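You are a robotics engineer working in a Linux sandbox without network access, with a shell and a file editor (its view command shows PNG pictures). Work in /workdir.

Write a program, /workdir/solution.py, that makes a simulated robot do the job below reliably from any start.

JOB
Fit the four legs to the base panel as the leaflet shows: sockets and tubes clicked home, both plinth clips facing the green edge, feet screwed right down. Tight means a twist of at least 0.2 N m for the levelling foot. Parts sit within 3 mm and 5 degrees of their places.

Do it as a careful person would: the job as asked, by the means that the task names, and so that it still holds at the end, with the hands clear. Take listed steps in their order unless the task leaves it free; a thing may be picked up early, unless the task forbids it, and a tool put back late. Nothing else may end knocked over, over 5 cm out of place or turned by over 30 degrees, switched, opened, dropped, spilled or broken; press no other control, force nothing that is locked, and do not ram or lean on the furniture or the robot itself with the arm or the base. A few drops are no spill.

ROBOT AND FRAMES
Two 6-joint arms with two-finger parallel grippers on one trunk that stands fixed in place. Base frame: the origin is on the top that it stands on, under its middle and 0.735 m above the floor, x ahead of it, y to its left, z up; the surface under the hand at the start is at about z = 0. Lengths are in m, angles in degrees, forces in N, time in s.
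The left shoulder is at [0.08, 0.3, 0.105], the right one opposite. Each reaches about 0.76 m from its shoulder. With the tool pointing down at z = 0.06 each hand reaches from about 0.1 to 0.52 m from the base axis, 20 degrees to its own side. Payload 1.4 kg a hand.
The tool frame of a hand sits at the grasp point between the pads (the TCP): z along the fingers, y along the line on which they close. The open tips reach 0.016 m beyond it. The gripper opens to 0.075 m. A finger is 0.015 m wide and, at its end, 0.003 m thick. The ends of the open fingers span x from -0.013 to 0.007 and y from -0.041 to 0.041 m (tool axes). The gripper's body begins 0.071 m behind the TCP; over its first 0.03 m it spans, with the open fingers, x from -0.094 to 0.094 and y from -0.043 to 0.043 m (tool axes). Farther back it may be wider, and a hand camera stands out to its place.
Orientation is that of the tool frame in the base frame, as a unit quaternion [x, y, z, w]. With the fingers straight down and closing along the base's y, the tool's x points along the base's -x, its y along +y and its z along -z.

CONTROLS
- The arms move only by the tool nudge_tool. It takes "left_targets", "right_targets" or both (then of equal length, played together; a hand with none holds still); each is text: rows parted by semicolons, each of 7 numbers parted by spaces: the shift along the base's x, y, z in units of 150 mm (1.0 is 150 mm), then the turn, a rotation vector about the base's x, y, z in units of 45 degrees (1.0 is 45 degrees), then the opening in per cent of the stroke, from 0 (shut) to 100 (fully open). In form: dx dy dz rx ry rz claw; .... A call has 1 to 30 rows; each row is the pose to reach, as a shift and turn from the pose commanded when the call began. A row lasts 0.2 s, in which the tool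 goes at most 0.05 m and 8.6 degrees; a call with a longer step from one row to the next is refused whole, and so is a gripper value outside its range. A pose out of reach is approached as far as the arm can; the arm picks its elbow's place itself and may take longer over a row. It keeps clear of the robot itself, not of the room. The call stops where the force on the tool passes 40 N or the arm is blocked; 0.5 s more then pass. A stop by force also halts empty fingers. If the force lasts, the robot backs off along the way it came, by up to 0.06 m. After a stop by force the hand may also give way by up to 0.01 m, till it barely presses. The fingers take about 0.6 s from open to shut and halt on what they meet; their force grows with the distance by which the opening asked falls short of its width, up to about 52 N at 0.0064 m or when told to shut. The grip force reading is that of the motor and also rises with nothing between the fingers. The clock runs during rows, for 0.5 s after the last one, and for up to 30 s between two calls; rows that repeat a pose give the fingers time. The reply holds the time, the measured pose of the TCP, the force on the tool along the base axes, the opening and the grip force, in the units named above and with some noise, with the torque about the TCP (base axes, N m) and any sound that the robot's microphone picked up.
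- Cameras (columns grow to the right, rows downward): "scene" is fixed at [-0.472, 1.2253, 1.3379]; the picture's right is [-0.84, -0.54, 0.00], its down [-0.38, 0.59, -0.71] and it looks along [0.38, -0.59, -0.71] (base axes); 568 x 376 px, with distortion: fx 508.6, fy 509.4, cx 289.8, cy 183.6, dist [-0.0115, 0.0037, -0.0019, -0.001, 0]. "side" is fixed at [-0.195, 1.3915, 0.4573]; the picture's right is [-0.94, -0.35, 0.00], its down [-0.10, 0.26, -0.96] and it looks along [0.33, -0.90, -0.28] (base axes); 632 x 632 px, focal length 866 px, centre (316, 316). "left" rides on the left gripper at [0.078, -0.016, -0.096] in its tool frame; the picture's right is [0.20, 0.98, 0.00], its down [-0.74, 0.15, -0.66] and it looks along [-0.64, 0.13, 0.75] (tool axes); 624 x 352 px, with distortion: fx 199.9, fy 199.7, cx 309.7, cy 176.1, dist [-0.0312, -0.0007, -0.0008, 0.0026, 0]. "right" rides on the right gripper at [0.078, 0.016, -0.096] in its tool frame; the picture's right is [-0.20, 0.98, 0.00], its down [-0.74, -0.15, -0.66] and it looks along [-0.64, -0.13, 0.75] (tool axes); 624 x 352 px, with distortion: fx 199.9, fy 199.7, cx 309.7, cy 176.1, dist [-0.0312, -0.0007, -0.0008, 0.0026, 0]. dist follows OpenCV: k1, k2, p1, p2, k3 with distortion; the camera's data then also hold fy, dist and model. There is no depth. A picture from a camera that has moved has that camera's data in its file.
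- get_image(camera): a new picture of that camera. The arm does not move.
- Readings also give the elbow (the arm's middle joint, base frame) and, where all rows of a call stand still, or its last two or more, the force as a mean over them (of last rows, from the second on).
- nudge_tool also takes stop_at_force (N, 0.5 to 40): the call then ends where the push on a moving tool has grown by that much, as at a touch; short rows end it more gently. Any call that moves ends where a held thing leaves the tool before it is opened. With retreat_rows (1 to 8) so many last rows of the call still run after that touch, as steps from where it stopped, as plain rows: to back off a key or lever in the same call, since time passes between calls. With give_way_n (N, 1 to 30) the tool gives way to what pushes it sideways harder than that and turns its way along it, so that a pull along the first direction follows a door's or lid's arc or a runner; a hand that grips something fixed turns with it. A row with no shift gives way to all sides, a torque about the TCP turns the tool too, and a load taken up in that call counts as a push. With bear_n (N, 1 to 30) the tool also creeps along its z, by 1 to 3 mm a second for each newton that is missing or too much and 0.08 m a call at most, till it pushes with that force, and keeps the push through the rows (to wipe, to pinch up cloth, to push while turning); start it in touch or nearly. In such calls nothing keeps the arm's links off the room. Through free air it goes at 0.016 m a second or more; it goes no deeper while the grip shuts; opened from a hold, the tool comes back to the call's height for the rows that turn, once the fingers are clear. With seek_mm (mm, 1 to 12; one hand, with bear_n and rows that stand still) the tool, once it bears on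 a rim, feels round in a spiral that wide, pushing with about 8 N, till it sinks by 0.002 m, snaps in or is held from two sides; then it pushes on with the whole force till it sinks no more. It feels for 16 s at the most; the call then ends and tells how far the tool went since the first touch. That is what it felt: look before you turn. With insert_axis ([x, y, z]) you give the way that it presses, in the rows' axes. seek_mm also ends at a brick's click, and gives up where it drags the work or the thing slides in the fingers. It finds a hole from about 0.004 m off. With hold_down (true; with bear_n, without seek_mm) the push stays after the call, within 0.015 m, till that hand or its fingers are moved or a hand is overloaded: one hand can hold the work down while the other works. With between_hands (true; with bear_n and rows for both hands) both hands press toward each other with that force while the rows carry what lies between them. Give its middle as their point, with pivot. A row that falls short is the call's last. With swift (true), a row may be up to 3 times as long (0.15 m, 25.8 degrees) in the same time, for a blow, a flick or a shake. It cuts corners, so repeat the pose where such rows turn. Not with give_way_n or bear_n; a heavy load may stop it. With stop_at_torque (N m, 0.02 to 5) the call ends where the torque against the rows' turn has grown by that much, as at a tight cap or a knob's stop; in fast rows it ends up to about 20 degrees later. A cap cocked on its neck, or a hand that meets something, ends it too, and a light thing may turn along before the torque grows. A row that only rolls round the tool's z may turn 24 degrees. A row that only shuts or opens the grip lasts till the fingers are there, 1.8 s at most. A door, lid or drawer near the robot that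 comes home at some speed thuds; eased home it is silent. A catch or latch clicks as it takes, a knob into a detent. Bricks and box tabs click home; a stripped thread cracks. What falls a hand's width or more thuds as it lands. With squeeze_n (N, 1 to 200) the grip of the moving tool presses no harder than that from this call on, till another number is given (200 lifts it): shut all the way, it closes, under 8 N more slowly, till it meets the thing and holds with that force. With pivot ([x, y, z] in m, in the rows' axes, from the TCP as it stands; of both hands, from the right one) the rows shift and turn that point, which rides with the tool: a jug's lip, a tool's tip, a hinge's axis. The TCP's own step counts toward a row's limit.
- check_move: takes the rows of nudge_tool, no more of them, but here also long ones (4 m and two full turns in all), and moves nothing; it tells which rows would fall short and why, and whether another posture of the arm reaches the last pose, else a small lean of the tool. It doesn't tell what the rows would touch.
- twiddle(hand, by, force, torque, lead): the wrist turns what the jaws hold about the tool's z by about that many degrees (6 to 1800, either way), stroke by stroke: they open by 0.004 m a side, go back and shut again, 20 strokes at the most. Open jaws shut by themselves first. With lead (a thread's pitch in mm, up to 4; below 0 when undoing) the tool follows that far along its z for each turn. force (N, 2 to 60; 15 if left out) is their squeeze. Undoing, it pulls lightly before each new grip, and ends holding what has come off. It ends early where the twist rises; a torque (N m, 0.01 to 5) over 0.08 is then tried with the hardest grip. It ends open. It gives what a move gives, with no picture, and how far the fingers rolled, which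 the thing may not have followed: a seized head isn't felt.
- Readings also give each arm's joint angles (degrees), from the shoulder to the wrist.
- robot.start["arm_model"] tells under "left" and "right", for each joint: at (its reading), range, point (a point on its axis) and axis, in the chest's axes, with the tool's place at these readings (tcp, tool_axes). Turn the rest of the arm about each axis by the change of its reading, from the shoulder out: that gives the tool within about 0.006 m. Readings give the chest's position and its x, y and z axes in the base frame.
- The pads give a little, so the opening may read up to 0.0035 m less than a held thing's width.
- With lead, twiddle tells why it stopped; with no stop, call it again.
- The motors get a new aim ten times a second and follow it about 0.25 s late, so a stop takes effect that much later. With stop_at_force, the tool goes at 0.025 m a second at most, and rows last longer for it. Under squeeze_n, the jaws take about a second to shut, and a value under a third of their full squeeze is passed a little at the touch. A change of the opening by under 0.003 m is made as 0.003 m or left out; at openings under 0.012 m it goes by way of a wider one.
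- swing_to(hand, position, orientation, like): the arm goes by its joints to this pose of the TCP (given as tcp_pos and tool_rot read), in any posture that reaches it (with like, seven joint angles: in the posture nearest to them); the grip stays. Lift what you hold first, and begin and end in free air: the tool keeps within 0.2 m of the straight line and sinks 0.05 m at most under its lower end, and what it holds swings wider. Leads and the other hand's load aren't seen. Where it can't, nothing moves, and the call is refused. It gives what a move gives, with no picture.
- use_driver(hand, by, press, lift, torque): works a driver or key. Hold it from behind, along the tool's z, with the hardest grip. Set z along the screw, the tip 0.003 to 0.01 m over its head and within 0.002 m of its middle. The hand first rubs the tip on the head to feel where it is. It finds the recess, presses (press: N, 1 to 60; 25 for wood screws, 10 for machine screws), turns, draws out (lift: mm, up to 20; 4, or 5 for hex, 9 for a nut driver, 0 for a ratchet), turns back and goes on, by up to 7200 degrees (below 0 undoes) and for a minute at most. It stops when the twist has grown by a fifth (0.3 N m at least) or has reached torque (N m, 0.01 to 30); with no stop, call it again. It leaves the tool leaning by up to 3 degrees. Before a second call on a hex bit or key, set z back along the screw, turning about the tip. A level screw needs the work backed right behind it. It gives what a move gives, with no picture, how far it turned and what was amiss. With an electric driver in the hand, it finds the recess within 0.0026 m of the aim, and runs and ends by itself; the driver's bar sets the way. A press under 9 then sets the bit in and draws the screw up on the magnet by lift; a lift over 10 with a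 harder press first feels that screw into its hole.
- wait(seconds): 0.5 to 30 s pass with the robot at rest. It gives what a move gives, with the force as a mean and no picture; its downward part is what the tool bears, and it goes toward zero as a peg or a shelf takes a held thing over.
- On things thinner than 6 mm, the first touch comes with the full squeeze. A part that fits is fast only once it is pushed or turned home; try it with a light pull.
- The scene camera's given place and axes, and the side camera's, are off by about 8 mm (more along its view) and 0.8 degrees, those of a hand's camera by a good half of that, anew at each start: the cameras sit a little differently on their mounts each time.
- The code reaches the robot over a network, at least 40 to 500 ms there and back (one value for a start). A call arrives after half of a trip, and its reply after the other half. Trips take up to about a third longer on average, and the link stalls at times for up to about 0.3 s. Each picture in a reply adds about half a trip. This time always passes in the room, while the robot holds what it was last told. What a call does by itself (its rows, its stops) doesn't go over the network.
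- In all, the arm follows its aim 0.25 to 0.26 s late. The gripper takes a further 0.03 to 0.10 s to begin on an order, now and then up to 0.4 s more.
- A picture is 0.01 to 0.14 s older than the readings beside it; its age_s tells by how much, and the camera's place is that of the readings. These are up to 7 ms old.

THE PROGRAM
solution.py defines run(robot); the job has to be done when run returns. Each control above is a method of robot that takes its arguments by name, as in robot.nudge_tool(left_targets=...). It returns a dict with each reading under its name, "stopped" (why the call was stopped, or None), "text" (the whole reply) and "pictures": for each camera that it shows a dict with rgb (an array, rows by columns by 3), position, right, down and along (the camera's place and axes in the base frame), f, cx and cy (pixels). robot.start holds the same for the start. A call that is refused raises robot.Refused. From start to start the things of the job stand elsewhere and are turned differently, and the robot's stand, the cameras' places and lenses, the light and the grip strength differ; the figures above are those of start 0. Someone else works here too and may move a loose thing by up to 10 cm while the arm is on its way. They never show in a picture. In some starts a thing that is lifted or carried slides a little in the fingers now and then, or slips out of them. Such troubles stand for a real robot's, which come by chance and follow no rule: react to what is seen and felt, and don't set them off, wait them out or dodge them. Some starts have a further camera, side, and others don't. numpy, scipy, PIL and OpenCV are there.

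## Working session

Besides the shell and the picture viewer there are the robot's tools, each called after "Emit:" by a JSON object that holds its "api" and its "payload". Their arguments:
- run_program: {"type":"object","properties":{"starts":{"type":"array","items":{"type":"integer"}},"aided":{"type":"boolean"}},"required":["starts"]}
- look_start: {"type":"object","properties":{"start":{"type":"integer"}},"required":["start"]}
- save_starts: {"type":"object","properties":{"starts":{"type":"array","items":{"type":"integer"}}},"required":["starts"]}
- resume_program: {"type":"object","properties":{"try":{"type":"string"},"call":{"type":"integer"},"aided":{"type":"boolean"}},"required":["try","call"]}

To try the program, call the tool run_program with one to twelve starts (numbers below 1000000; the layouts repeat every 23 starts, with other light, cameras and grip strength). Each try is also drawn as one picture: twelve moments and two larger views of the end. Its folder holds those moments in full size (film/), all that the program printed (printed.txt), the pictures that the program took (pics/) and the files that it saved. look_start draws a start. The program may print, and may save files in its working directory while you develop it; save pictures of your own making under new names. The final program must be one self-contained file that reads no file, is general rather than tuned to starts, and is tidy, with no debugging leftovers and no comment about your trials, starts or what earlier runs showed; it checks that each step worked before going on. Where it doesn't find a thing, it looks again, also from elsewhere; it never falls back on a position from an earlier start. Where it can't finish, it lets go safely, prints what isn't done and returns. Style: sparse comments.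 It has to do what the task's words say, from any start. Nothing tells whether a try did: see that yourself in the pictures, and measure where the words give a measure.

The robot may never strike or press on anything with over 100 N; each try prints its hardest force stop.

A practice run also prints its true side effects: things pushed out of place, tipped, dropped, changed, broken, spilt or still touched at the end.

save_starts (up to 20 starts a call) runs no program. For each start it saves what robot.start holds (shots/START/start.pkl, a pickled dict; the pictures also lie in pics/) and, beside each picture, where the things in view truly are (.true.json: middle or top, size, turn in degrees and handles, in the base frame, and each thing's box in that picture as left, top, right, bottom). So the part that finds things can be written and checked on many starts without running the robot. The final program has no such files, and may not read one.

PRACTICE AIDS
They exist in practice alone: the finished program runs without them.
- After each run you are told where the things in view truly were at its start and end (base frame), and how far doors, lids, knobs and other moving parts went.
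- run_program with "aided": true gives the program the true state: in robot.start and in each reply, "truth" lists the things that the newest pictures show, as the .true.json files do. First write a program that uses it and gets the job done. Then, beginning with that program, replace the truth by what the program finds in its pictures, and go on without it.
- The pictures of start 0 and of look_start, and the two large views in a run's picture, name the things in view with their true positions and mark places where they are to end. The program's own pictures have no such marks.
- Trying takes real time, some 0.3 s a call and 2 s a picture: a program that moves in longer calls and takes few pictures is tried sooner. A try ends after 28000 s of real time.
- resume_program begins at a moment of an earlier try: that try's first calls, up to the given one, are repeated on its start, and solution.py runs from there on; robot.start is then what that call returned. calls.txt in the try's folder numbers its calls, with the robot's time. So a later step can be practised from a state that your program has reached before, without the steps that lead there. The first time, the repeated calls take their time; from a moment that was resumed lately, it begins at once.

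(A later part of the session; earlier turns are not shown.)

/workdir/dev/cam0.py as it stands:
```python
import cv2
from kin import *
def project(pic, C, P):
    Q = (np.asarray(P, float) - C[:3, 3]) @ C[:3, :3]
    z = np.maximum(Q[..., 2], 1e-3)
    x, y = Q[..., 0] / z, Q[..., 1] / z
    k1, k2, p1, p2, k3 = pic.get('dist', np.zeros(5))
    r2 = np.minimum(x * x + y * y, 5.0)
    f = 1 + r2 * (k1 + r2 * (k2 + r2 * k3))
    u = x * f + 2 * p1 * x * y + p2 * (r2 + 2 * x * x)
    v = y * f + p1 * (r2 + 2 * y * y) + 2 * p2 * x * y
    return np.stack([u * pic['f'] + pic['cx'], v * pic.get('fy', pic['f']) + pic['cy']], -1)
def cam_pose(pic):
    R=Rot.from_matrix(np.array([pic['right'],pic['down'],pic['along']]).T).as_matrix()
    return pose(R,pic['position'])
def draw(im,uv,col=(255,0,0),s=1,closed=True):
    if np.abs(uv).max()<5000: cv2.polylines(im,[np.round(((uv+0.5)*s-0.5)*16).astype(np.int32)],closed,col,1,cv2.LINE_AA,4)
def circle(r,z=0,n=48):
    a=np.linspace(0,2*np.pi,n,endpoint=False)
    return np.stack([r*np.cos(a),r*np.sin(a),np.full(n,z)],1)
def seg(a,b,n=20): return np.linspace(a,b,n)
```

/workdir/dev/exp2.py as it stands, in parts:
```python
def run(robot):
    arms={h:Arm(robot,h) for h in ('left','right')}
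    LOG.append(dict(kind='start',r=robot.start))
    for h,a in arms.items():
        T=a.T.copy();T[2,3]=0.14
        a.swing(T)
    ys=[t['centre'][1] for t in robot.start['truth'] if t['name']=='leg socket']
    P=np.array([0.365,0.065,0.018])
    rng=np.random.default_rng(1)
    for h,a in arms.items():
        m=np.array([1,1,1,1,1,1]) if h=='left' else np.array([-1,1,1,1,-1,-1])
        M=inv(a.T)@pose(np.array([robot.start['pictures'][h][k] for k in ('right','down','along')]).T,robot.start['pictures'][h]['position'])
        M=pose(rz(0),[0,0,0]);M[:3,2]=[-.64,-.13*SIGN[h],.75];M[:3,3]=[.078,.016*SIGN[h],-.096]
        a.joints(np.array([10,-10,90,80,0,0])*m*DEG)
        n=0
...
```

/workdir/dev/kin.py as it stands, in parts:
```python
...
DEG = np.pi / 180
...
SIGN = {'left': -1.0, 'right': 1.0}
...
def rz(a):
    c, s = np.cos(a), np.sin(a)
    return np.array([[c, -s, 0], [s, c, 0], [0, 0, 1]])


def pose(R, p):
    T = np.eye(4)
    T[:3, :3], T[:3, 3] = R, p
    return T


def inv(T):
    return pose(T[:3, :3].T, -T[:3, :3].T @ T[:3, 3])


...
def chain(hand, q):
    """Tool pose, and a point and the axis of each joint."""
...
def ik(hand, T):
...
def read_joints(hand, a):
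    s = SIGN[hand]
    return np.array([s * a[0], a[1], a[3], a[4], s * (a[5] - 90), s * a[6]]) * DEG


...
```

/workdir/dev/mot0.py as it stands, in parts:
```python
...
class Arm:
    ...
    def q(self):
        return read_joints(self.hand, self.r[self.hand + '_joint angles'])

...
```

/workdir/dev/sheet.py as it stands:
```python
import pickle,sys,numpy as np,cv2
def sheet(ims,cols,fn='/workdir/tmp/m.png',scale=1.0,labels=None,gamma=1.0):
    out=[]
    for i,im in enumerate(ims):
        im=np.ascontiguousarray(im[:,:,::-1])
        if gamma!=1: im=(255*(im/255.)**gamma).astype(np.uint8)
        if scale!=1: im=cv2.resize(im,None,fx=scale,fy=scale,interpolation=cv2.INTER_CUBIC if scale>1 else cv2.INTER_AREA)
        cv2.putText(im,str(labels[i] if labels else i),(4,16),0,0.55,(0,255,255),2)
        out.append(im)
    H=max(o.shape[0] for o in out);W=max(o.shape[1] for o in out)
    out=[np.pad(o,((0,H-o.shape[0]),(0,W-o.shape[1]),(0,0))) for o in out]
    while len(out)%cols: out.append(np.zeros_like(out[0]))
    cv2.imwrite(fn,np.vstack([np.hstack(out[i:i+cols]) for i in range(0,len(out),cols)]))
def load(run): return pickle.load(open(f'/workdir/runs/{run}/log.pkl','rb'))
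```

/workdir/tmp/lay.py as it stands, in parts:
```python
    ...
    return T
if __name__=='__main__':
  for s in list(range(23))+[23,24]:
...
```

View /workdir/tmp/m.png

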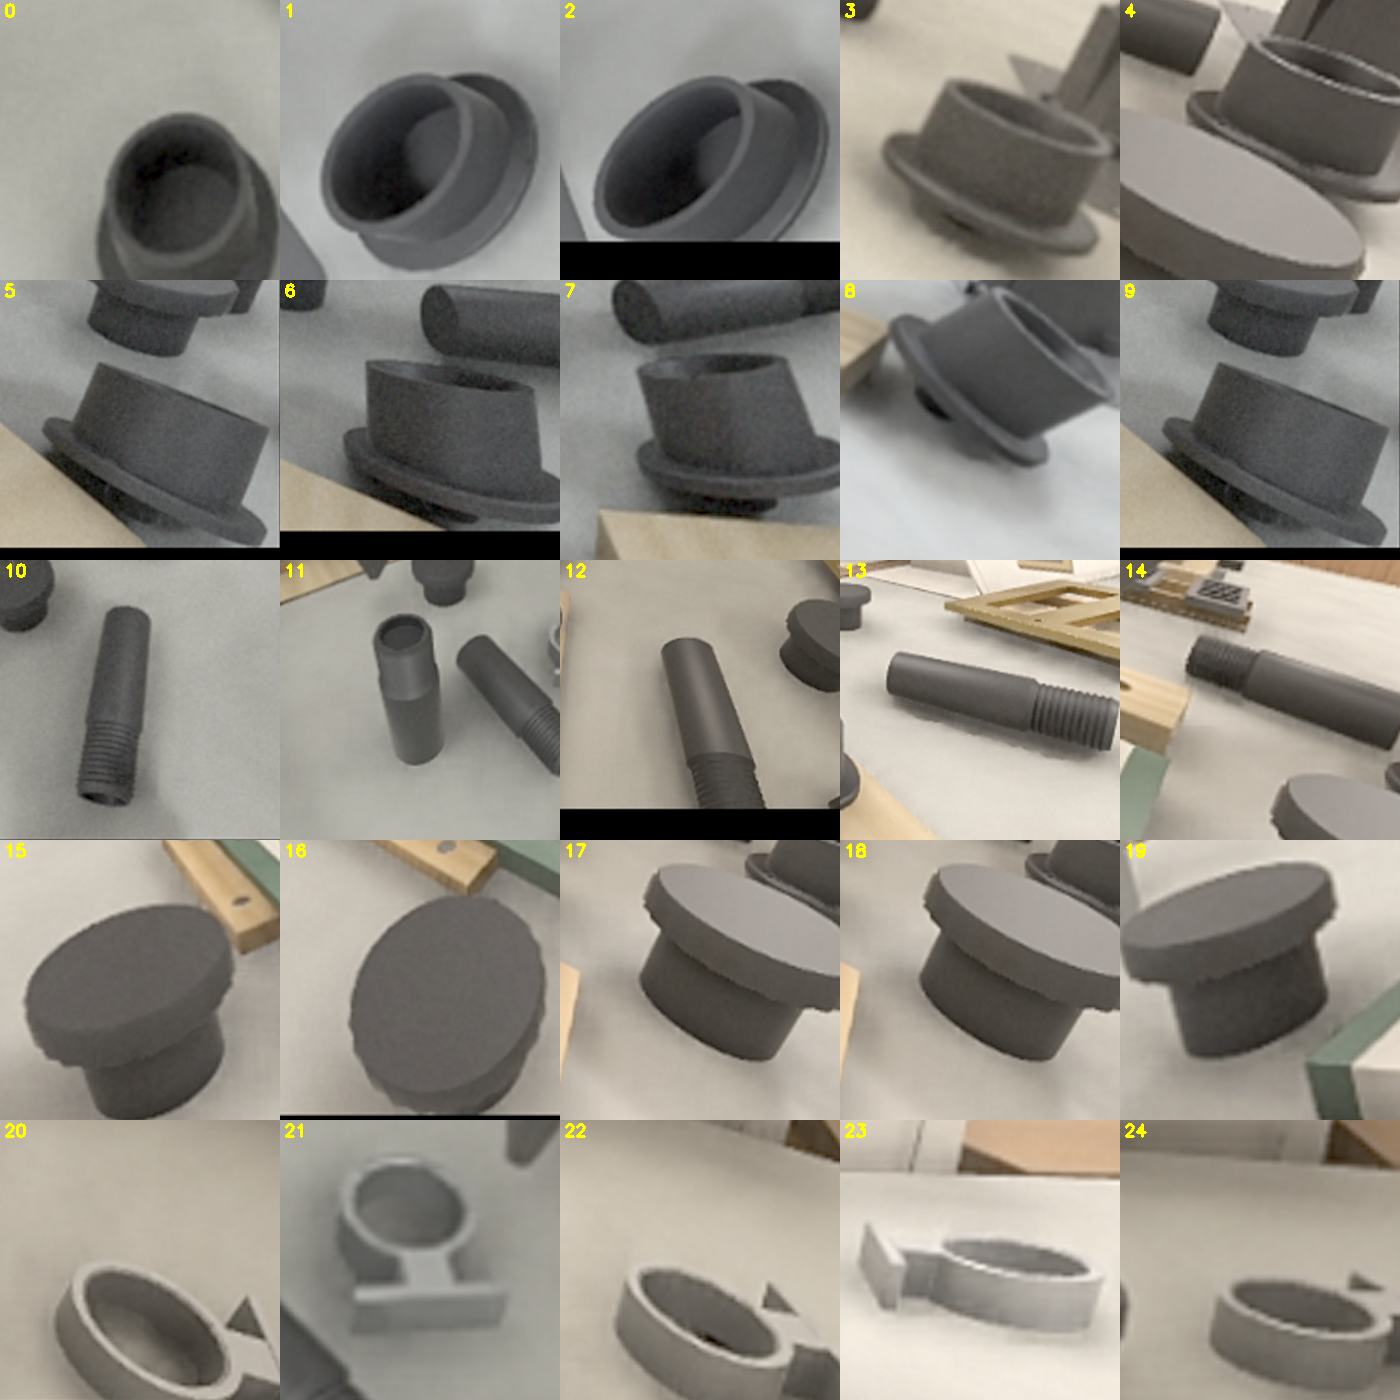

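```bash
cd /workdir/dev; cat > vis.py <<'E'


def skew(v):
    return np.array([[0, -v[2], v[1]], [v[2], 0, -v[0]], [-v[1], v[0], 0]])


def unit(v):
    return v / np.maximum(np.linalg.norm(v, axis=-1, keepdims=True), 1e-12)


def apply(T, P):
    return P @ T[:3, :3].T + T[:3, 3]


def nudge(d):
    """The pose for a small shift d[:3] and turn d[3:]."""
    return pose(cv2.Rodrigues(np.array(d[3:], float))[0], d[:3])


def gap(T):
    return np.r_[T[:3, 3], Rot.from_matrix(T[:3, :3]).as_rotvec()]


def adjoint(T):
    A = np.zeros((6, 6))
    A[:3, :3] = A[3:, 3:] = T[:3, :3]
    A[:3, 3:] = skew(T[:3, 3]) @ T[:3, :3]
    return A


def ring(n):
    a = (np.arange(n) + 0.5) * 2 * np.pi / n
    return np.stack([np.cos(a), np.sin(a), np.zeros(n)], 1)


EX, EY, EZ = np.eye(3)


class Shape:
    """A union of upright cylinders (r, z0, z1) and boxes (low, high)."""

    def __init__(self, cylinders=(), boxes=()):
        self.cylinders, self.boxes = cylinders, [np.array(b, float) for b in boxes]

    def depth(self, eye, D, grow=0.0):
        """Where the rays eye + t D enter the shape; inf if they miss it."""
        best = np.full(len(D), np.inf)
        D = np.where(np.abs(D) < 1e-9, 1e-9, D)
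        a, b = D[:, 0] ** 2 + D[:, 1] ** 2, D[:, 0] * eye[0] + D[:, 1] * eye[1]
        for r, z0, z1 in self.cylinders:
            disc = b * b - a * (eye[0] ** 2 + eye[1] ** 2 - (r + grow) ** 2)
            root = np.sqrt(np.maximum(disc, 0))
            ta, tb = (z0 - grow - eye[2]) / D[:, 2], (z1 + grow - eye[2]) / D[:, 2]
            near, far = np.maximum((-b - root) / a, np.minimum(ta, tb)), np.minimum((root - b) / a, np.maximum(ta, tb))
            best = np.where((disc > 0) & (near < far) & (far > 0), np.minimum(best, near), best)
        for lo, hi in self.boxes:
            ta, tb = (lo - grow - eye) / D, (hi + grow - eye) / D
            near, far = np.minimum(ta, tb).max(1), np.maximum(ta, tb).min(1)
            best = np.where((near < far) & (far > 0), np.minimum(best, near), best)
        return best

    def edges(self, eye, step):
        """Outline points, their tangents and the direction to the brighter side."""
        P, T, N = [], [], []
        d = np.hypot(eye[0], eye[1])
        for r, z0, z1 in self.cylinders:
            c = ring(int(np.clip(2 * np.pi * r / step, 10, 90)))
            facing = c @ eye > r
            for z, up in ((z0, -1), (z1, 1)):
                k = c[facing != (up * (eye[2] - z) > 0)]
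                P.append(r * k + z * EZ), T.append(np.cross(EZ, k)), N.append(k + up * EZ)
            if d > r:
                n = max(1, int((z1 - z0) / step))
                zs = z0 + (z1 - z0) * (np.arange(n) + 0.5) / n
                for s in (-1, 1):
                    k = rz(np.arctan2(eye[1], eye[0]) + s * np.arccos(r / d))[:, 0]
                    P.append(r * k + zs[:, None] * EZ), T.append(np.tile(EZ, (n, 1))), N.append(np.tile(k, (n, 1)))
        P, T, N = np.vstack(P), np.vstack(T), np.vstack(N)
        side = unit(np.cross(T, P - eye))
        side *= np.sign((side * N).sum(1))[:, None]
        free = np.isinf(self.depth(eye, P + 0.0002 * side - eye)) & np.isinf(self.depth(eye, P + 0.6 * step * side - eye))
        return P[free], T[free], side[free]


def stroke(a, b, n, bright):
    a, b = np.array(a, float), np.array(b, float)
    s = (np.arange(n)[:, None] + 0.5) / n
    return a + (b - a) * s, np.tile(unit(b - a), (n, 1)), np.tile(bright, (n, 1))


class Panel(Shape):
    """Origin in the middle of the top face; the green edge is at -x."""

    def __init__(self, front=-0.14, green=-0.128, back=0.14, side=0.132, hx0=-0.09, hx1=0.09, hy=0.09, hr=0.0075):
        super().__init__(boxes=[([front, -side, -0.018], [back, side, 0])])
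        self.holes = np.array([[x, y, 0] for x in (hx0, hx1) for y in (-hy, hy)])
        c = ring(14)
        parts = [stroke([green, -side, 0], [green, side, 0], 40, EX), stroke([back, -side, 0], [back, side, 0], 30, -EX)]
        parts += [stroke([green, s * side, 0], [back, s * side, 0], 30, -s * EY) for s in (-1, 1)]
        parts += [(h + hr * c, np.cross(EZ, c), c) for h in self.holes]
        self.lines = [np.vstack(v).astype(float) for v in zip(*parts)]

    def edges(self, eye, step):
        return self.lines


class Shot:
    def __init__(self, pic):
        self.rgb = pic['rgb']
        self.f, self.c = np.array([pic['f'], pic.get('fy', pic['f'])]), np.array([pic['cx'], pic['cy']])
        self.dist = np.array(pic.get('dist', np.zeros(5)), float)
        self.gray = self.rgb.astype(np.float32).mean(2)
        self.gray /= np.percentile(self.gray, 80)
        self.h, self.w = self.gray.shape
        self.hidden = np.zeros((self.h, self.w), np.uint8)
        self.slopes = {}

    def project(self, Q):
        xy = Q[..., :2] / np.maximum(Q[..., 2:], 1e-3)
        x, y = xy[..., 0], xy[..., 1]
        k1, k2, p1, p2, k3 = self.dist
        r2 = np.minimum(x * x + y * y, 5.0)
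        k = 1 + r2 * (k1 + r2 * (k2 + r2 * k3))
        return np.stack([x * k + 2 * p1 * x * y + p2 * (r2 + 2 * x * x), y * k + p1 * (r2 + 2 * y * y) + 2 * p2 * x * y], -1) * self.f + self.c

    def rays(self, uv):
        uv = np.asarray(uv, float).reshape(-1, 2)
        Q = np.c_[(uv - self.c) / self.f, np.ones(len(uv))]
        for _ in range(8):
            Q[:, :2] += (uv - self.project(Q)) / self.f
        return Q

    def sees(self, Q, border=3):
        uv = self.project(Q)
        ok = (Q[:, 2] > 0.02) & (uv >= border).all(1) & (uv[:, 0] < self.w - 1 - border) & (uv[:, 1] < self.h - 1 - border)
        i = np.where(ok[:, None], uv + 0.5, 0).astype(int)
        return ok & (self.hidden[i[:, 1], i[:, 0]] == 0)

    def slope(self, sigma):
        """Gradient of the root of the brightness, about 1 across an edge of full contrast."""
        if sigma not in self.slopes:
            g = cv2.GaussianBlur(np.sqrt(self.gray), (0, 0), sigma)
            gy, gx = np.gradient(g)
            self.slopes[sigma] = np.dstack([gx, gy]) * np.float32(2.5 * np.hypot(sigma, 0.8)) * (self.hidden == 0)[..., None]
        return self.slopes[sigma]


class Edges:
    """Edge points in the camera's frame, with how a small motion of them in that frame shows in the picture."""

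    def __init__(self, shot, Q, T, N):
        self.shot, self.Q = shot, Q
        self.uv = shot.project(Q)
        A = np.stack([(shot.project(Q + 1e-6 * e) - self.uv) / 1e-6 for e in np.eye(3)], 2)
        t = unit(np.einsum('nij,nj->ni', A, T))
        n = np.stack([-t[:, 1], t[:, 0]], 1)
        self.n = n * np.sign(np.einsum('ni,nij,nj->n', n, A, N))[:, None]
        self.flow = np.concatenate([A, np.cross(Q[:, None, :], A)], 2)
        self.J = np.einsum('ni,nij->nj', self.n, self.flow)

    def find(self, reach, least=0.02):
        """Offset along the normal to the best rise in brightness, and its height."""
        s = np.arange(-reach - 1.5, reach + 1.6, 0.5)
        t = np.stack([-self.n[:, 1], self.n[:, 0]], 1)
        line = self.uv[:, None, :] + s[None, :, None] * self.n[:, None, :]
        v = sum(cv2.remap(self.shot.gray, (line + k * t[:, None, :]).astype(np.float32), None, cv2.INTER_LINEAR, borderMode=cv2.BORDER_REPLICATE) for k in (-0.8, 0, 0.8)) / 3
        g = v[:, 4:] + v[:, 3:-1] - v[:, 1:-3] - v[:, :-4]
        s = s[2:-2]
        peak = (g[:, 1:-1] >= g[:, 2:]) & (g[:, 1:-1] > g[:, :-2])
        k = (np.sqrt(np.maximum(g[:, 1:-1], 0)) * peak * np.exp(-0.5 * (s[1:-1] / reach) ** 2)).argmax(1) + 1
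        i = np.arange(len(k))
        a, b, c = g[i, k - 1], g[i, k], g[i, k + 1]
        off = s[k] + 0.25 * np.clip((a - c) / np.minimum(a - 2 * b + c, -1e-9), -1, 1)
        return off, np.where(peak[i, k - 1] & (b > 2 * least), b / 2, 0)


def outline(shot, shape, X, others=(), pixels=2.5):
    """Edges of the shape at pose X in the camera's frame that the others leave clear."""
    eye = inv(X)[:3, 3]
    P, T, N = shape.edges(eye, pixels * np.linalg.norm(eye) / shot.f[0])
    Q = apply(X, P)
    ok = shot.sees(Q)
    for other, Y in others:
        if ok.any():
            Z = inv(Y)
            ok[ok] = np.isinf(other.depth(Z[:3, 3], Q[ok] @ Z[:3, :3].T, 2.0 * np.linalg.norm(Z[:3, 3]) / shot.f[0]))
    return Edges(shot, Q[ok], T[ok] @ X[:3, :3].T, N[ok] @ X[:3, :3].T)


def search(shot, uv, n, flow, rng, count=1500):
    """The standard-normal vector x for which edges shifted by flow @ x lie best on the picture's."""
    k = flow.shape[2]
    spread = np.sqrt((flow ** 2).sum((1, 2)).mean())
    mean, root = np.zeros(k), np.eye(k)
    F = flow.reshape(-1, k).T.astype(np.float32)
    for sigma in [s for s in (5, 3.5, 2.5, 1.7, 1.2, 1.2) if s < max(spread / 2, 1.3)]:
        x = mean + rng.standard_normal((count, k)) @ root.T
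        x[0] = mean
        p = uv.astype(np.float32) + (x.astype(np.float32) @ F).reshape(count, -1, 2)
        g = (cv2.remap(shot.slope(sigma), p, None, cv2.INTER_LINEAR) * n.astype(np.float32)).sum(2)
        score = np.tanh(g / 0.15).mean(1) - 0.002 * (x * x).sum(1)
        top = x[np.argsort(-score)[:count // 40]]
        mean = top[:5].mean(0)
        root = 1.2 * np.linalg.cholesky((top - mean).T @ (top - mean) / len(top) + 1e-5 * np.eye(k))
    return mean, score.max()
E
cat > lib.py <<'E'
import cv2, pickle, time
for f in ('kin.py','vis.py'): exec(open('/workdir/dev/'+f).read())
from sheet import *
from cam0 import draw, cam_pose
np.set_printoptions(linewidth=200,suppress=True,precision=3)
MASKS={'left':[(255,128),(130,235),(130,352),(440,352),(495,282),(372,146),(340,200),(335,262),(245,262),(268,160)],
'right':[(369,128),(494,235),(494,352),(184,352),(129,282),(252,146),(284,200),(289,262),(379,262),(356,160)]}
def mkshot(l):
    s=Shot(l['pic'])
    if l['cam'] in MASKS:
        cv2.fillPoly(s.hidden,[np.array(MASKS[l['cam']])],1)
    return s
def show(shot,E,scale=1.5):
    im=cv2.resize(shot.rgb,None,fx=scale,fy=scale,interpolation=cv2.INTER_CUBIC)
    for e in E:
        for u in e.uv: cv2.circle(im,tuple(np.round(((u+0.5)*scale-0.5)*16).astype(int)),10,(255,0,0),-1,cv2.LINE_AA,4)
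    return im
E
python3 - <<'E'
import cv2,numpy as np
H=cv2.getPerspectiveTransform(np.float32([(260,1605),(468,1605),(497,1778),(290,1806)]),np.float32([(-.14,.132),(.14,.132),(.14,-.132),(-.14,-.132)]))
print(cv2.perspectiveTransform(np.float32([[(305,1638),(439,1636),(457,1752),(324,1768),(272,1605)]]),H))
E
```

```text
[[[-0.09233412  0.08682452]
  [ 0.08814345  0.08531892]
  [ 0.08654197 -0.08694275]
  [-0.09337454 -0.08848614]
  [-0.12595136  0.132     ]]]
```

```bash
cd /workdir/dev; cat > fit1.py <<'E'
from lib import *
import sys
rng=np.random.default_rng(0)
PP=dict(front=-0.14, green=-0.126, back=0.14, side=0.132, hx0=-0.092, hx1=0.088, hy=0.088, hr=0.0075)
SOCK=[(0.0075,-0.022,-0.010),(0.029,-0.010,-0.006),(0.021,-0.006,0.022)]
TUBE=[(0.017,-0.0535,0.022),(0.015,0.022,0.0535)]
FOOT=[(0.02,-0.021,0.011),(0.029,0.011,0.021)]
def world(truth,py,SH):
    W=[('panel',SH['panel'],pose(np.eye(3),[0.365,py,0.018]))]
    for t in truth:
        k={'leg socket':'sock','levelling foot':'foot','leg tube':'tube'}.get(t['name'])
        if k and t['tilt']==0: W.append((k,SH[k],pose(np.eye(3),t['centre'])))
    return W
def prior(l):
    h=l['hand'];q=read_joints(h,l['r'][h+'_joint angles']);T,pt,ax=chain(h,q)
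    C=cam_pose(l['pic'])
    J=np.vstack([np.cross(pt,ax).T,ax.T])
    J=adjoint(inv(C))@J
    return C,np.hstack([J*np.array([.7,.7,.7,2.5,2.5,2])*DEG,np.diag([.003]*3+[.4*DEG]*3)])
def edges(s,C,W):
    X=[inv(C)@w[2] for w in W]
    return [outline(s,w[1],X[i],[(W[j][1],X[j]) for j in range(1,len(W)) if j!=i]) if X[i][2,3]>0.03 or i==0 else None for i,w in enumerate(W)]
def fitcam(s,C0,S,W,C=None):
    if C is None:
        E=[e for e in edges(s,C0,W) if e is not None]
        cat=lambda k:np.concatenate([getattr(e,k) for e in E])
        x,sc=search(s,cat('uv'),cat('n'),-cat('flow')@S,rng)
        C=C0@nudge(S@x);reaches=(5,3,2,2)
    else: reaches=(2,2)
    P=np.linalg.inv(S@S.T)
    for reach in reaches:
        E=[e for e in edges(s,C,W) if e is not None and len(e.Q)]
        J=-np.vstack([e.J for e in E]);o,g=map(np.concatenate,zip(*[e.find(reach) for e in E]))
        w0=(g>0)*np.minimum(g/0.15,1)**2/0.4**2;d=np.zeros(6);e0=gap(inv(C0)@C)
        for it in range(6):
            r=o-J@d;w=w0/(1+(r/(0.5 if it>2 else reach/3))**2)**(1 if it<3 else 2)
            H=J.T@(J*w[:,None])
            d=np.linalg.solve(H+P,J.T@(w*o)-P@e0)
        C=C@nudge(d)
    return C,H,((abs(r)<0.7)&(g>0)).mean(),len(r)
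if __name__=='__main__':
    SH=dict(panel=Panel(**PP),sock=Shape(SOCK),tube=Shape(TUBE),foot=Shape(FOOT))
    out=[]
    for run in ('006_start3','006_start13','006_start17'):
        for l in load(run):
            if l['kind']!='pic': continue
            s=mkshot(l);W=world(l['truth'],0.065,SH);C0,S=prior(l)
            C,H,inl,n=fitcam(s,C0,S,W)
            out.append(dict(run=run,l=l,C=C,H=H,inl=inl,n=n))
    pickle.dump(out,open('fit1.pkl','wb'))
    print(np.array([o['inl'] for o in out]).round(2))
    sel=out[::27]
    sheet([show(mkshot(o['l']),[e for e in edges(mkshot(o['l']),o['C'],world(o['l']['truth'],0.065,SH)) if e is not None],1.0) for o in sel],3)
E
time python3 fit1.py
```

```text
[0.89 0.83 0.8  0.87 0.83 0.83 0.73 0.87 0.85 0.8  0.81 0.84 0.74 0.85 0.87 0.79 0.83 0.85 0.82 0.87 0.85 0.86 0.77 0.91 0.86 0.72 0.9  0.81 0.89 0.87 0.86 0.84 0.8  0.77 0.86 0.88 0.87 0.87 0.88
 0.88 0.83 0.77 0.8  0.85 0.87 0.82 0.78 0.79 0.84 0.86 0.83 0.83 0.74 0.81 0.82 0.84 0.84 0.82 0.8  0.77 0.86 0.79 0.83 0.79 0.73 0.69 0.86 0.79 0.86 0.84 0.86 0.82 0.84 0.88 0.76 0.62 0.74 0.85
 0.89 0.81 0.78 0.75 0.76 0.85 0.72 0.74 0.75 0.82 0.82 0.74 0.77 0.76 0.8  0.74 0.84 0.8  0.82 0.78 0.76 0.8  0.78 0.85 0.76 0.79 0.81 0.64 0.83 0.79 0.81 0.83 0.83 0.82 0.82 0.79 0.83 0.83 0.79
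 0.83 0.83 0.82 0.81 0.81 0.84 0.85 0.86 0.86 0.81 0.83 0.81 0.84 0.79 0.84 0.76 0.83 0.85 0.84 0.85 0.86 0.85 0.82 0.85 0.76 0.86 0.81 0.86 0.78 0.85 0.86 0.86 0.82 0.88 0.89 0.85 0.89 0.8  0.84
 0.8  0.84 0.86 0.82 0.83 0.73 0.85 0.88 0.77 0.72 0.78 0.83 0.82 0.8  0.79 0.77 0.82 0.75 0.85 0.78 0.87 0.85 0.75 0.79 0.86 0.9  0.74 0.88 0.84 0.69 0.83 0.76 0.83 0.85 0.88 0.83 0.86 0.8  0.91
 0.85 0.8  0.86 0.89 0.88 0.86 0.84 0.8  0.81 0.88 0.88 0.84 0.89 0.79 0.92 0.86 0.85 0.83 0.82 0.91 0.88 0.83 0.79 0.86 0.84 0.88 0.77 0.86 0.87 0.76 0.69 0.9  0.81 0.89 0.87 0.81 0.84 0.9  0.91
 0.81 0.73 0.85 0.88 0.9  0.85]
real	0m28.733s
user	0m54.580s
sys	0m1.531s
```

View /workdir/tmp/m.png

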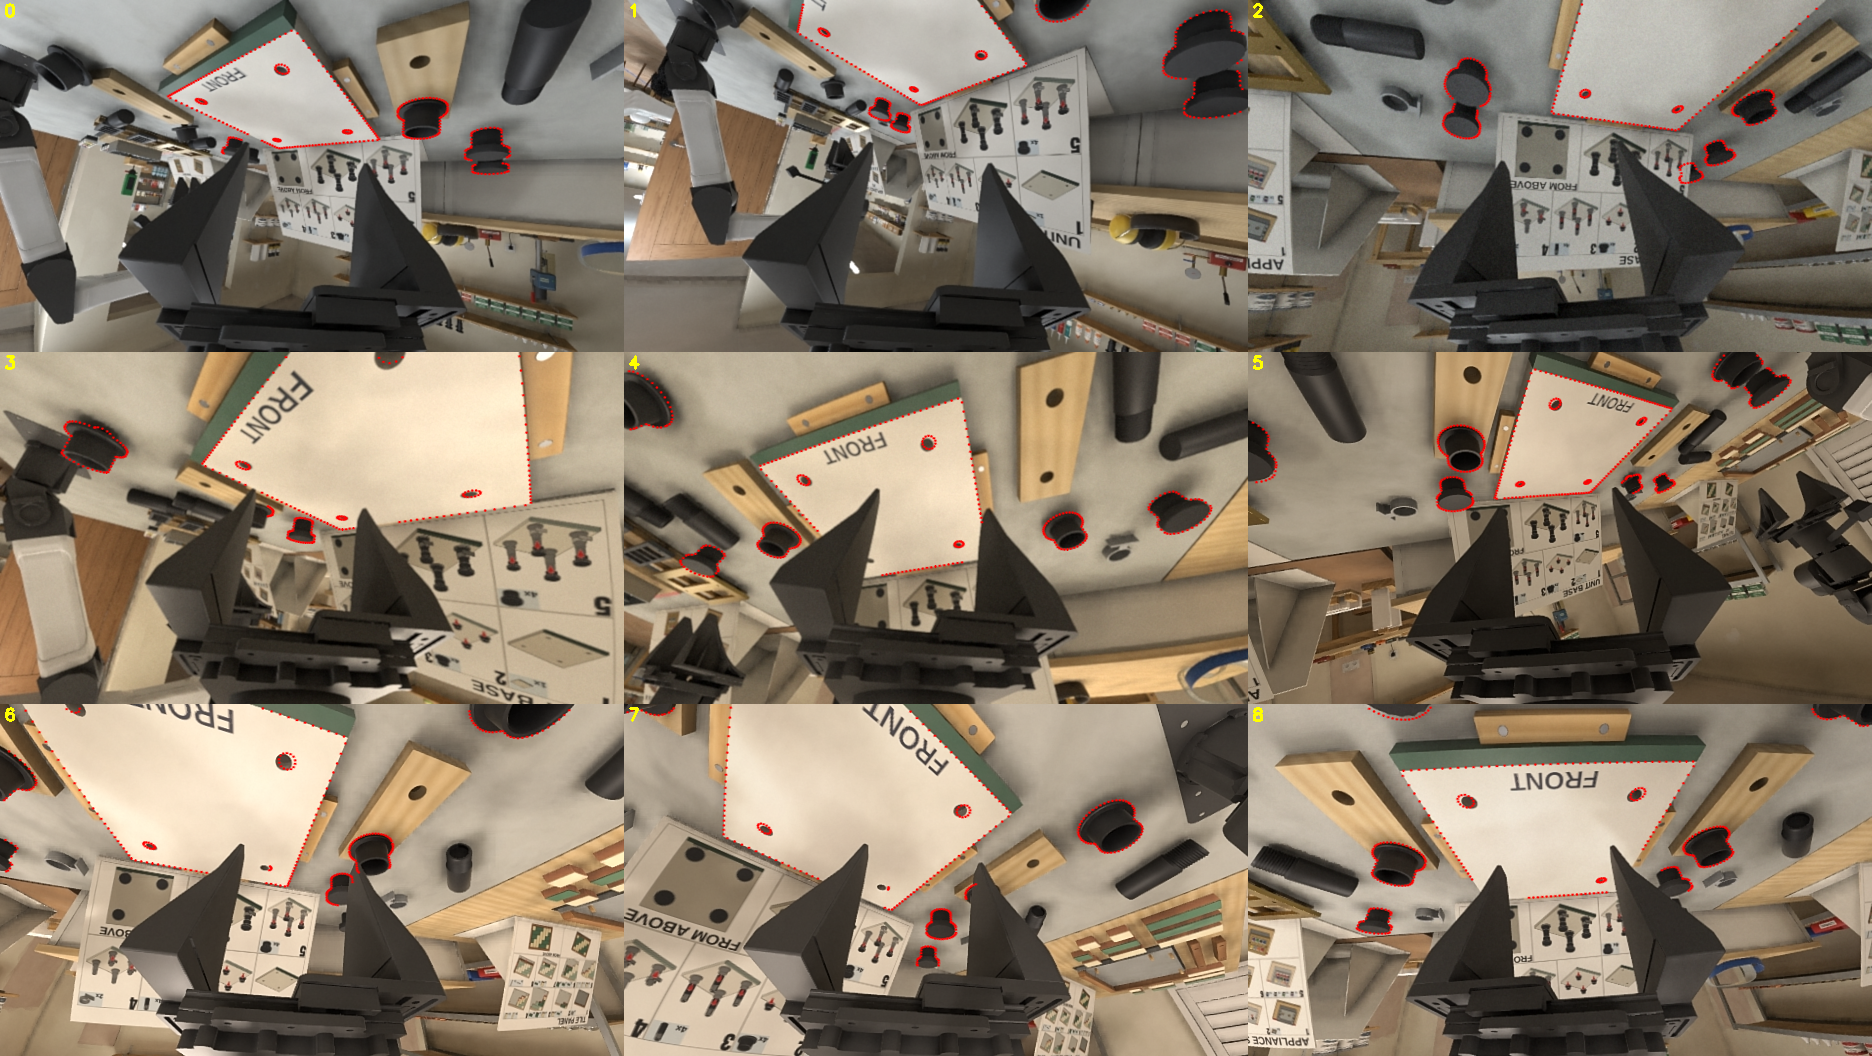

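```bash
cd /workdir/dev; export OMP_NUM_THREADS=1 OPENBLAS_NUM_THREADS=1; cat > fit2.py <<'E'
from fit1 import *
out=pickle.load(open('fit1.pkl','rb'))
names=['green','back','side','hx0','hx1','hy','hr','s_peg','s_fr','s_f0','s_f1','s_cup','s_top','f_hub','f_d0','f_dr','f_top','f_bot','bias']
x=np.array([-.126,.14,.132,-.092,.088,.087,.0075,.0075,.029,-.010,-.006,.021,.022,.02,.011,.029,.021,-.021,0])
def mk(x):
    return dict(panel=Panel(-.14,*x[:7]),sock=Shape([(x[7],-.022,x[9]),(x[8],x[9],x[10]),(x[11],x[10],x[12])]),foot=Shape([(x[13],x[17],x[14]),(x[15],x[14],x[16])]),tube=Shape(TUBE))
for it in range(5):
    SH=mk(x);HH=np.zeros((len(x),)*2);bb=np.zeros(len(x));inl=[]
    for o in out:
        l=o['l'];s=mkshot(l);W=world(l['truth'],0.065,SH);C0,S=prior(l)
        o['C'],o['H'],o['inl'],n=fitcam(s,C0,S,W,o['C']);inl.append(o['inl'])
        Js=[];Jc=[];os_=[];gs=[]
        for w,e in zip(W,edges(s,o['C'],W)):
            if e is None or not len(e.Q): continue
            X=inv(o['C'])@w[2];P=apply(inv(X),e.Q);G=e.J[:,:3]@X[:3,:3]
            J=np.zeros((len(P),len(x)));J[:,-1]=1
            if w[0]=='panel':
                near=lambda a,b:abs(a-b)<1e-6
                J[:,0]=near(P[:,0],x[0])*G[:,0];J[:,1]=near(P[:,0],x[1])*G[:,0];J[:,2]=near(abs(P[:,1]),x[2])*G[:,1]*np.sign(P[:,1])
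                hole=(abs(P[:,1])<0.11)&(abs(P[:,0])<0.11)
                J[:,3]=hole*(P[:,0]<0)*G[:,0];J[:,4]=hole*(P[:,0]>0)*G[:,0];J[:,5]=hole*G[:,1]*np.sign(P[:,1])
                c=np.c_[np.where(P[:,0]<0,x[3],x[4]),np.sign(P[:,1])*x[5],0*P[:,0]]
                J[:,6]=hole*(G*unit(P-c)).sum(1)
            elif w[0] in('sock','foot'):
                r=np.hypot(P[:,0],P[:,1]);rad=(G[:,0]*P[:,0]+G[:,1]*P[:,1])/r
                for k in ((7,8,11) if w[0]=='sock' else (13,15)): J[:,k]=(abs(r-x[k])<1e-6)*rad
                for k in ((9,10,12) if w[0]=='sock' else (14,16,17)): J[:,k]=(abs(P[:,2]-x[k])<1e-6)*G[:,2]
            a,g=e.find(2.5)
            Js.append(J);Jc.append(-e.J);os_.append(a);gs.append(g)
        Js,Jc,a,g=np.vstack(Js),np.vstack(Jc),np.concatenate(os_),np.concatenate(gs)
        w=(g>0)*np.minimum(g/0.15,1)**2/(1+(a/(1.0 if it<2 else .6))**2)**2
        Hc=Jc.T@(Jc*w[:,None])+np.eye(6)*1e-3;Hx=Jc.T@(Js*w[:,None])
        HH+=Js.T@(Js*w[:,None])-Hx.T@np.linalg.solve(Hc,Hx);bb+=Js.T@(w*a)-Hx.T@np.linalg.solve(Hc,Jc.T@(w*a))
    d=np.linalg.solve(HH+np.eye(len(x))*1e3*np.r_[np.ones(len(x)-1),0],bb);x[:-1]+=d[:-1]
    print(np.mean(inl).round(3),' '.join('%s %.2f'%(n,v*1000) for n,v in zip(names,x)),d[-1])
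pickle.dump(out,open('fit2.pkl','wb'))
E
time python3 fit2.py
```

```text
0.833 green -125.83 back 139.89 side 131.87 hx0 -90.15 hx1 89.99 hy 85.27 hr 7.15 s_peg 6.62 s_fr 28.90 s_f0 -9.90 s_f1 -5.62 s_cup 21.23 s_top 22.01 f_hub 20.31 f_d0 9.83 f_dr 28.62 f_top 20.85 f_bot -20.75 bias 0.00 -0.15990930657065422
0.941 green -125.79 back 139.83 side 131.83 hx0 -89.92 hx1 90.17 hy 85.08 hr 7.51 s_peg 6.10 s_fr 28.90 s_f0 -9.90 s_f1 -5.57 s_cup 21.29 s_top 22.01 f_hub 20.38 f_d0 9.48 f_dr 28.53 f_top 20.82 f_bot -20.73 bias 0.00 -0.17049165337566477
0.945 green -125.79 back 139.83 side 131.82 hx0 -89.89 hx1 90.18 hy 85.04 hr 7.55 s_peg 6.01 s_fr 28.90 s_f0 -9.89 s_f1 -5.57 s_cup 21.30 s_top 22.03 f_hub 20.40 f_d0 9.42 f_dr 28.53 f_top 20.82 f_bot -20.72 bias 0.00 -0.14408587957281732
0.943 green -125.78 back 139.83 side 131.82 hx0 -89.88 hx1 90.18 hy 85.03 hr 7.57 s_peg 5.97 s_fr 28.91 s_f0 -9.89 s_f1 -5.58 s_cup 21.30 s_top 22.04 f_hub 20.41 f_d0 9.41 f_dr 28.53 f_top 20.82 f_bot -20.72 bias 0.00 -0.14419368950612776
0.942 green -125.78 back 139.83 side 131.82 hx0 -89.88 hx1 90.18 hy 85.02 hr 7.57 s_peg 5.94 s_fr 28.91 s_f0 -9.89 s_f1 -5.58 s_cup 21.30 s_top 22.04 f_hub 20.42 f_d0 9.40 f_dr 28.53 f_top 20.82 f_bot -20.72 bias 0.00 -0.14433505486137604
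real	0m31.897s
user	0m31.621s
sys	0m0.242s
```

```bash
cd /workdir/dev; python3 -c "import matplotlib; print(matplotlib.__version__)"; cat > fit3.py <<'E'
from lib import *
from scipy.optimize import least_squares
out=pickle.load(open('fit2.pkl','rb'))
def mount(hand):
    s=SIGN[hand]
    a=np.array([-0.6423,-0.133*s,0.7549]);r=np.array([-0.2028*s,0.9792,0]);a/=np.linalg.norm(a);r-=a*(a@r);r/=np.linalg.norm(r)
    return pose(np.array([r,np.cross(a,r),a]).T,[0.0788,0.0156*s,-0.0961])
def grav(h,q,com=(-0.035,0,-0.11)):
    T,pt,ax=chain(h,q)
    ms=[(1.2,(pt[1]+pt[2])/2,1),(0.9,(pt[2]+pt[3])/2,2),(0.45,(pt[3]+pt[4])/2,3),(0.35,pt[4]+0.0*T[:3,2],4),(0.6,apply(T,np.array(com)),5)]
    t=np.zeros(6)
    for m,p,k in ms:
        t[:k+1]+=(ax*np.cross(p-pt,[0,0,-9.81*m])).sum(1)[:k+1]
    return t
def plot(panels,cols,W=300,H=200):
    ims=[]
    for title,x,y,c in panels:
        im=np.full((H,W,3),255,np.uint8);x0,x1=x.min()-1e-3,x.max()+1e-3;y0,y1=y.min()-.1,y.max()+.1
        if x0<0<x1: cv2.line(im,(int(-x0/(x1-x0)*W),0),(int(-x0/(x1-x0)*W),H),(200,200,200))
        for a,b,k in zip(x,y,c): cv2.circle(im,(int((a-x0)/(x1-x0)*W),int(H-(b-y0)/(y1-y0)*(H-20))),3,(255,0,0) if k>0 else (0,0,255),-1)
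        cv2.putText(im,'%s x %.2f..%.2f y %.1f..%.1f'%(title,x0,x1,y0,y1),(25,12),0,0.38,(0,0,0));cv2.rectangle(im,(0,0),(W-1,H-1),0)
        ims.append(im)
    sheet(ims,cols,labels=['']*len(ims))
if __name__=='__main__':
  pan=[]
  for run in ('006_start3','006_start13','006_start17'):
    for h in ('left','right'):
        O=[o for o in out if o['run']==run and o['l']['hand']==h]
        Q=np.array([ik(h,cam_pose(o['l']['pic'])@inv(mount(h))) if 0 else read_joints(h,o['l']['r'][h+'_joint angles']) for o in O])
        Qc=np.array([ik(h,o['l']['cmd']) for o in O])
        G=np.array([grav(h,q) for q in Q])
        def E(m): return np.array([ik(h,o['C']@inv(mount(h)@nudge(m))) for o in O])-Q
        def res(m):
            e=E(m)/DEG;r=[]
            for j in range(6):
                A=np.c_[np.ones(len(O)),G[:,j],np.tanh(G[:,j]/.03),np.sign(Qc-Q)[:,j]]
                r.append((e[:,j]-A@np.linalg.lstsq(A,e[:,j],rcond=None)[0])/(0.1 if j<3 else 0.3))
            return np.r_[np.concatenate(r),m/np.array([.003]*3+[.007]*3)]
        m=least_squares(res,np.zeros(6),loss='soft_l1',x_scale=.003).x
        e=E(m)/DEG
        print(run,h,'mount',m[:3]*1000,m[3:]/DEG,'mean',e.mean(0),'sd',e.std(0), 'fit sd',np.median([np.sqrt(np.diag(np.linalg.inv(o['H']))) for o in O],0)*1000)
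        pan+=[('%s%s j%d'%(run[-2:],h[0],j),G[:,j] if j else (Qc-Q)[:,0]/DEG,e[:,j],(Qc-Q)[:,j]) for j in range(6)]
  plot(pan,6)
E
python3 fit3.py
```

```text
006_start3 left mount [ 1.827 -2.792  6.494] [-0.331 -0.051 -0.13 ] mean [ 0.5    1.283 -1.166  1.998  0.35   2.264] sd [0.301 0.176 0.538 0.346 0.185 0.264] fit sd [0.188 0.222 0.104 0.736 0.509 0.412]
006_start3 right mount [ 0.126  0.558 -1.149] [-0.159  0.243  0.192] mean [ 2.004 -0.829  1.637 -2.59   2.859  1.127] sd [0.374 0.531 0.866 0.609 0.334 0.38 ] fit sd [0.266 0.248 0.143 0.819 0.631 0.465]
006_start13 left mount [ 0.38   5.88  -7.232] [ 0.118 -0.264 -0.25 ] mean [-0.187 -0.087  0.979 -0.452 -1.02  -4.56 ] sd [0.272 0.234 0.449 0.378 0.266 0.288] fit sd [0.226 0.233 0.111 0.854 0.52  0.437]
006_start13 right mount [ 1.852  3.393 -0.621] [-0.15   0.291  0.137] mean [ 0.702  0.202  0.105 -0.323  0.554 -3.822] sd [0.223 0.23  0.18  0.148 0.201 0.222] fit sd [0.183 0.214 0.114 0.712 0.477 0.374]
006_start17 left mount [ 5.554  1.529 -0.257] [-0.107  0.09  -0.064] mean [ 0.048  0.485 -0.176  0.897 -1.034 -0.52 ] sd [0.206 0.133 0.322 0.208 0.144 0.183] fit sd [0.172 0.171 0.085 0.634 0.422 0.323]
006_start17 right mount [ 3.582  0.574 -4.365] [-0.173 -0.092 -0.232] mean [ 1.697 -1.295  1.695 -2.934  2.28   2.674] sd [0.324 0.48  0.799 0.579 0.298 0.287] fit sd [0.202 0.191 0.109 0.658 0.468 0.362]Traceback (most recent call last):
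  File "<string>", line 1, in <module>
    import matplotlib; print(matplotlib.__version__)
    ^^^^^^^^^^^^^^^^^
ModuleNotFoundError: No module named 'matplotlib'
```

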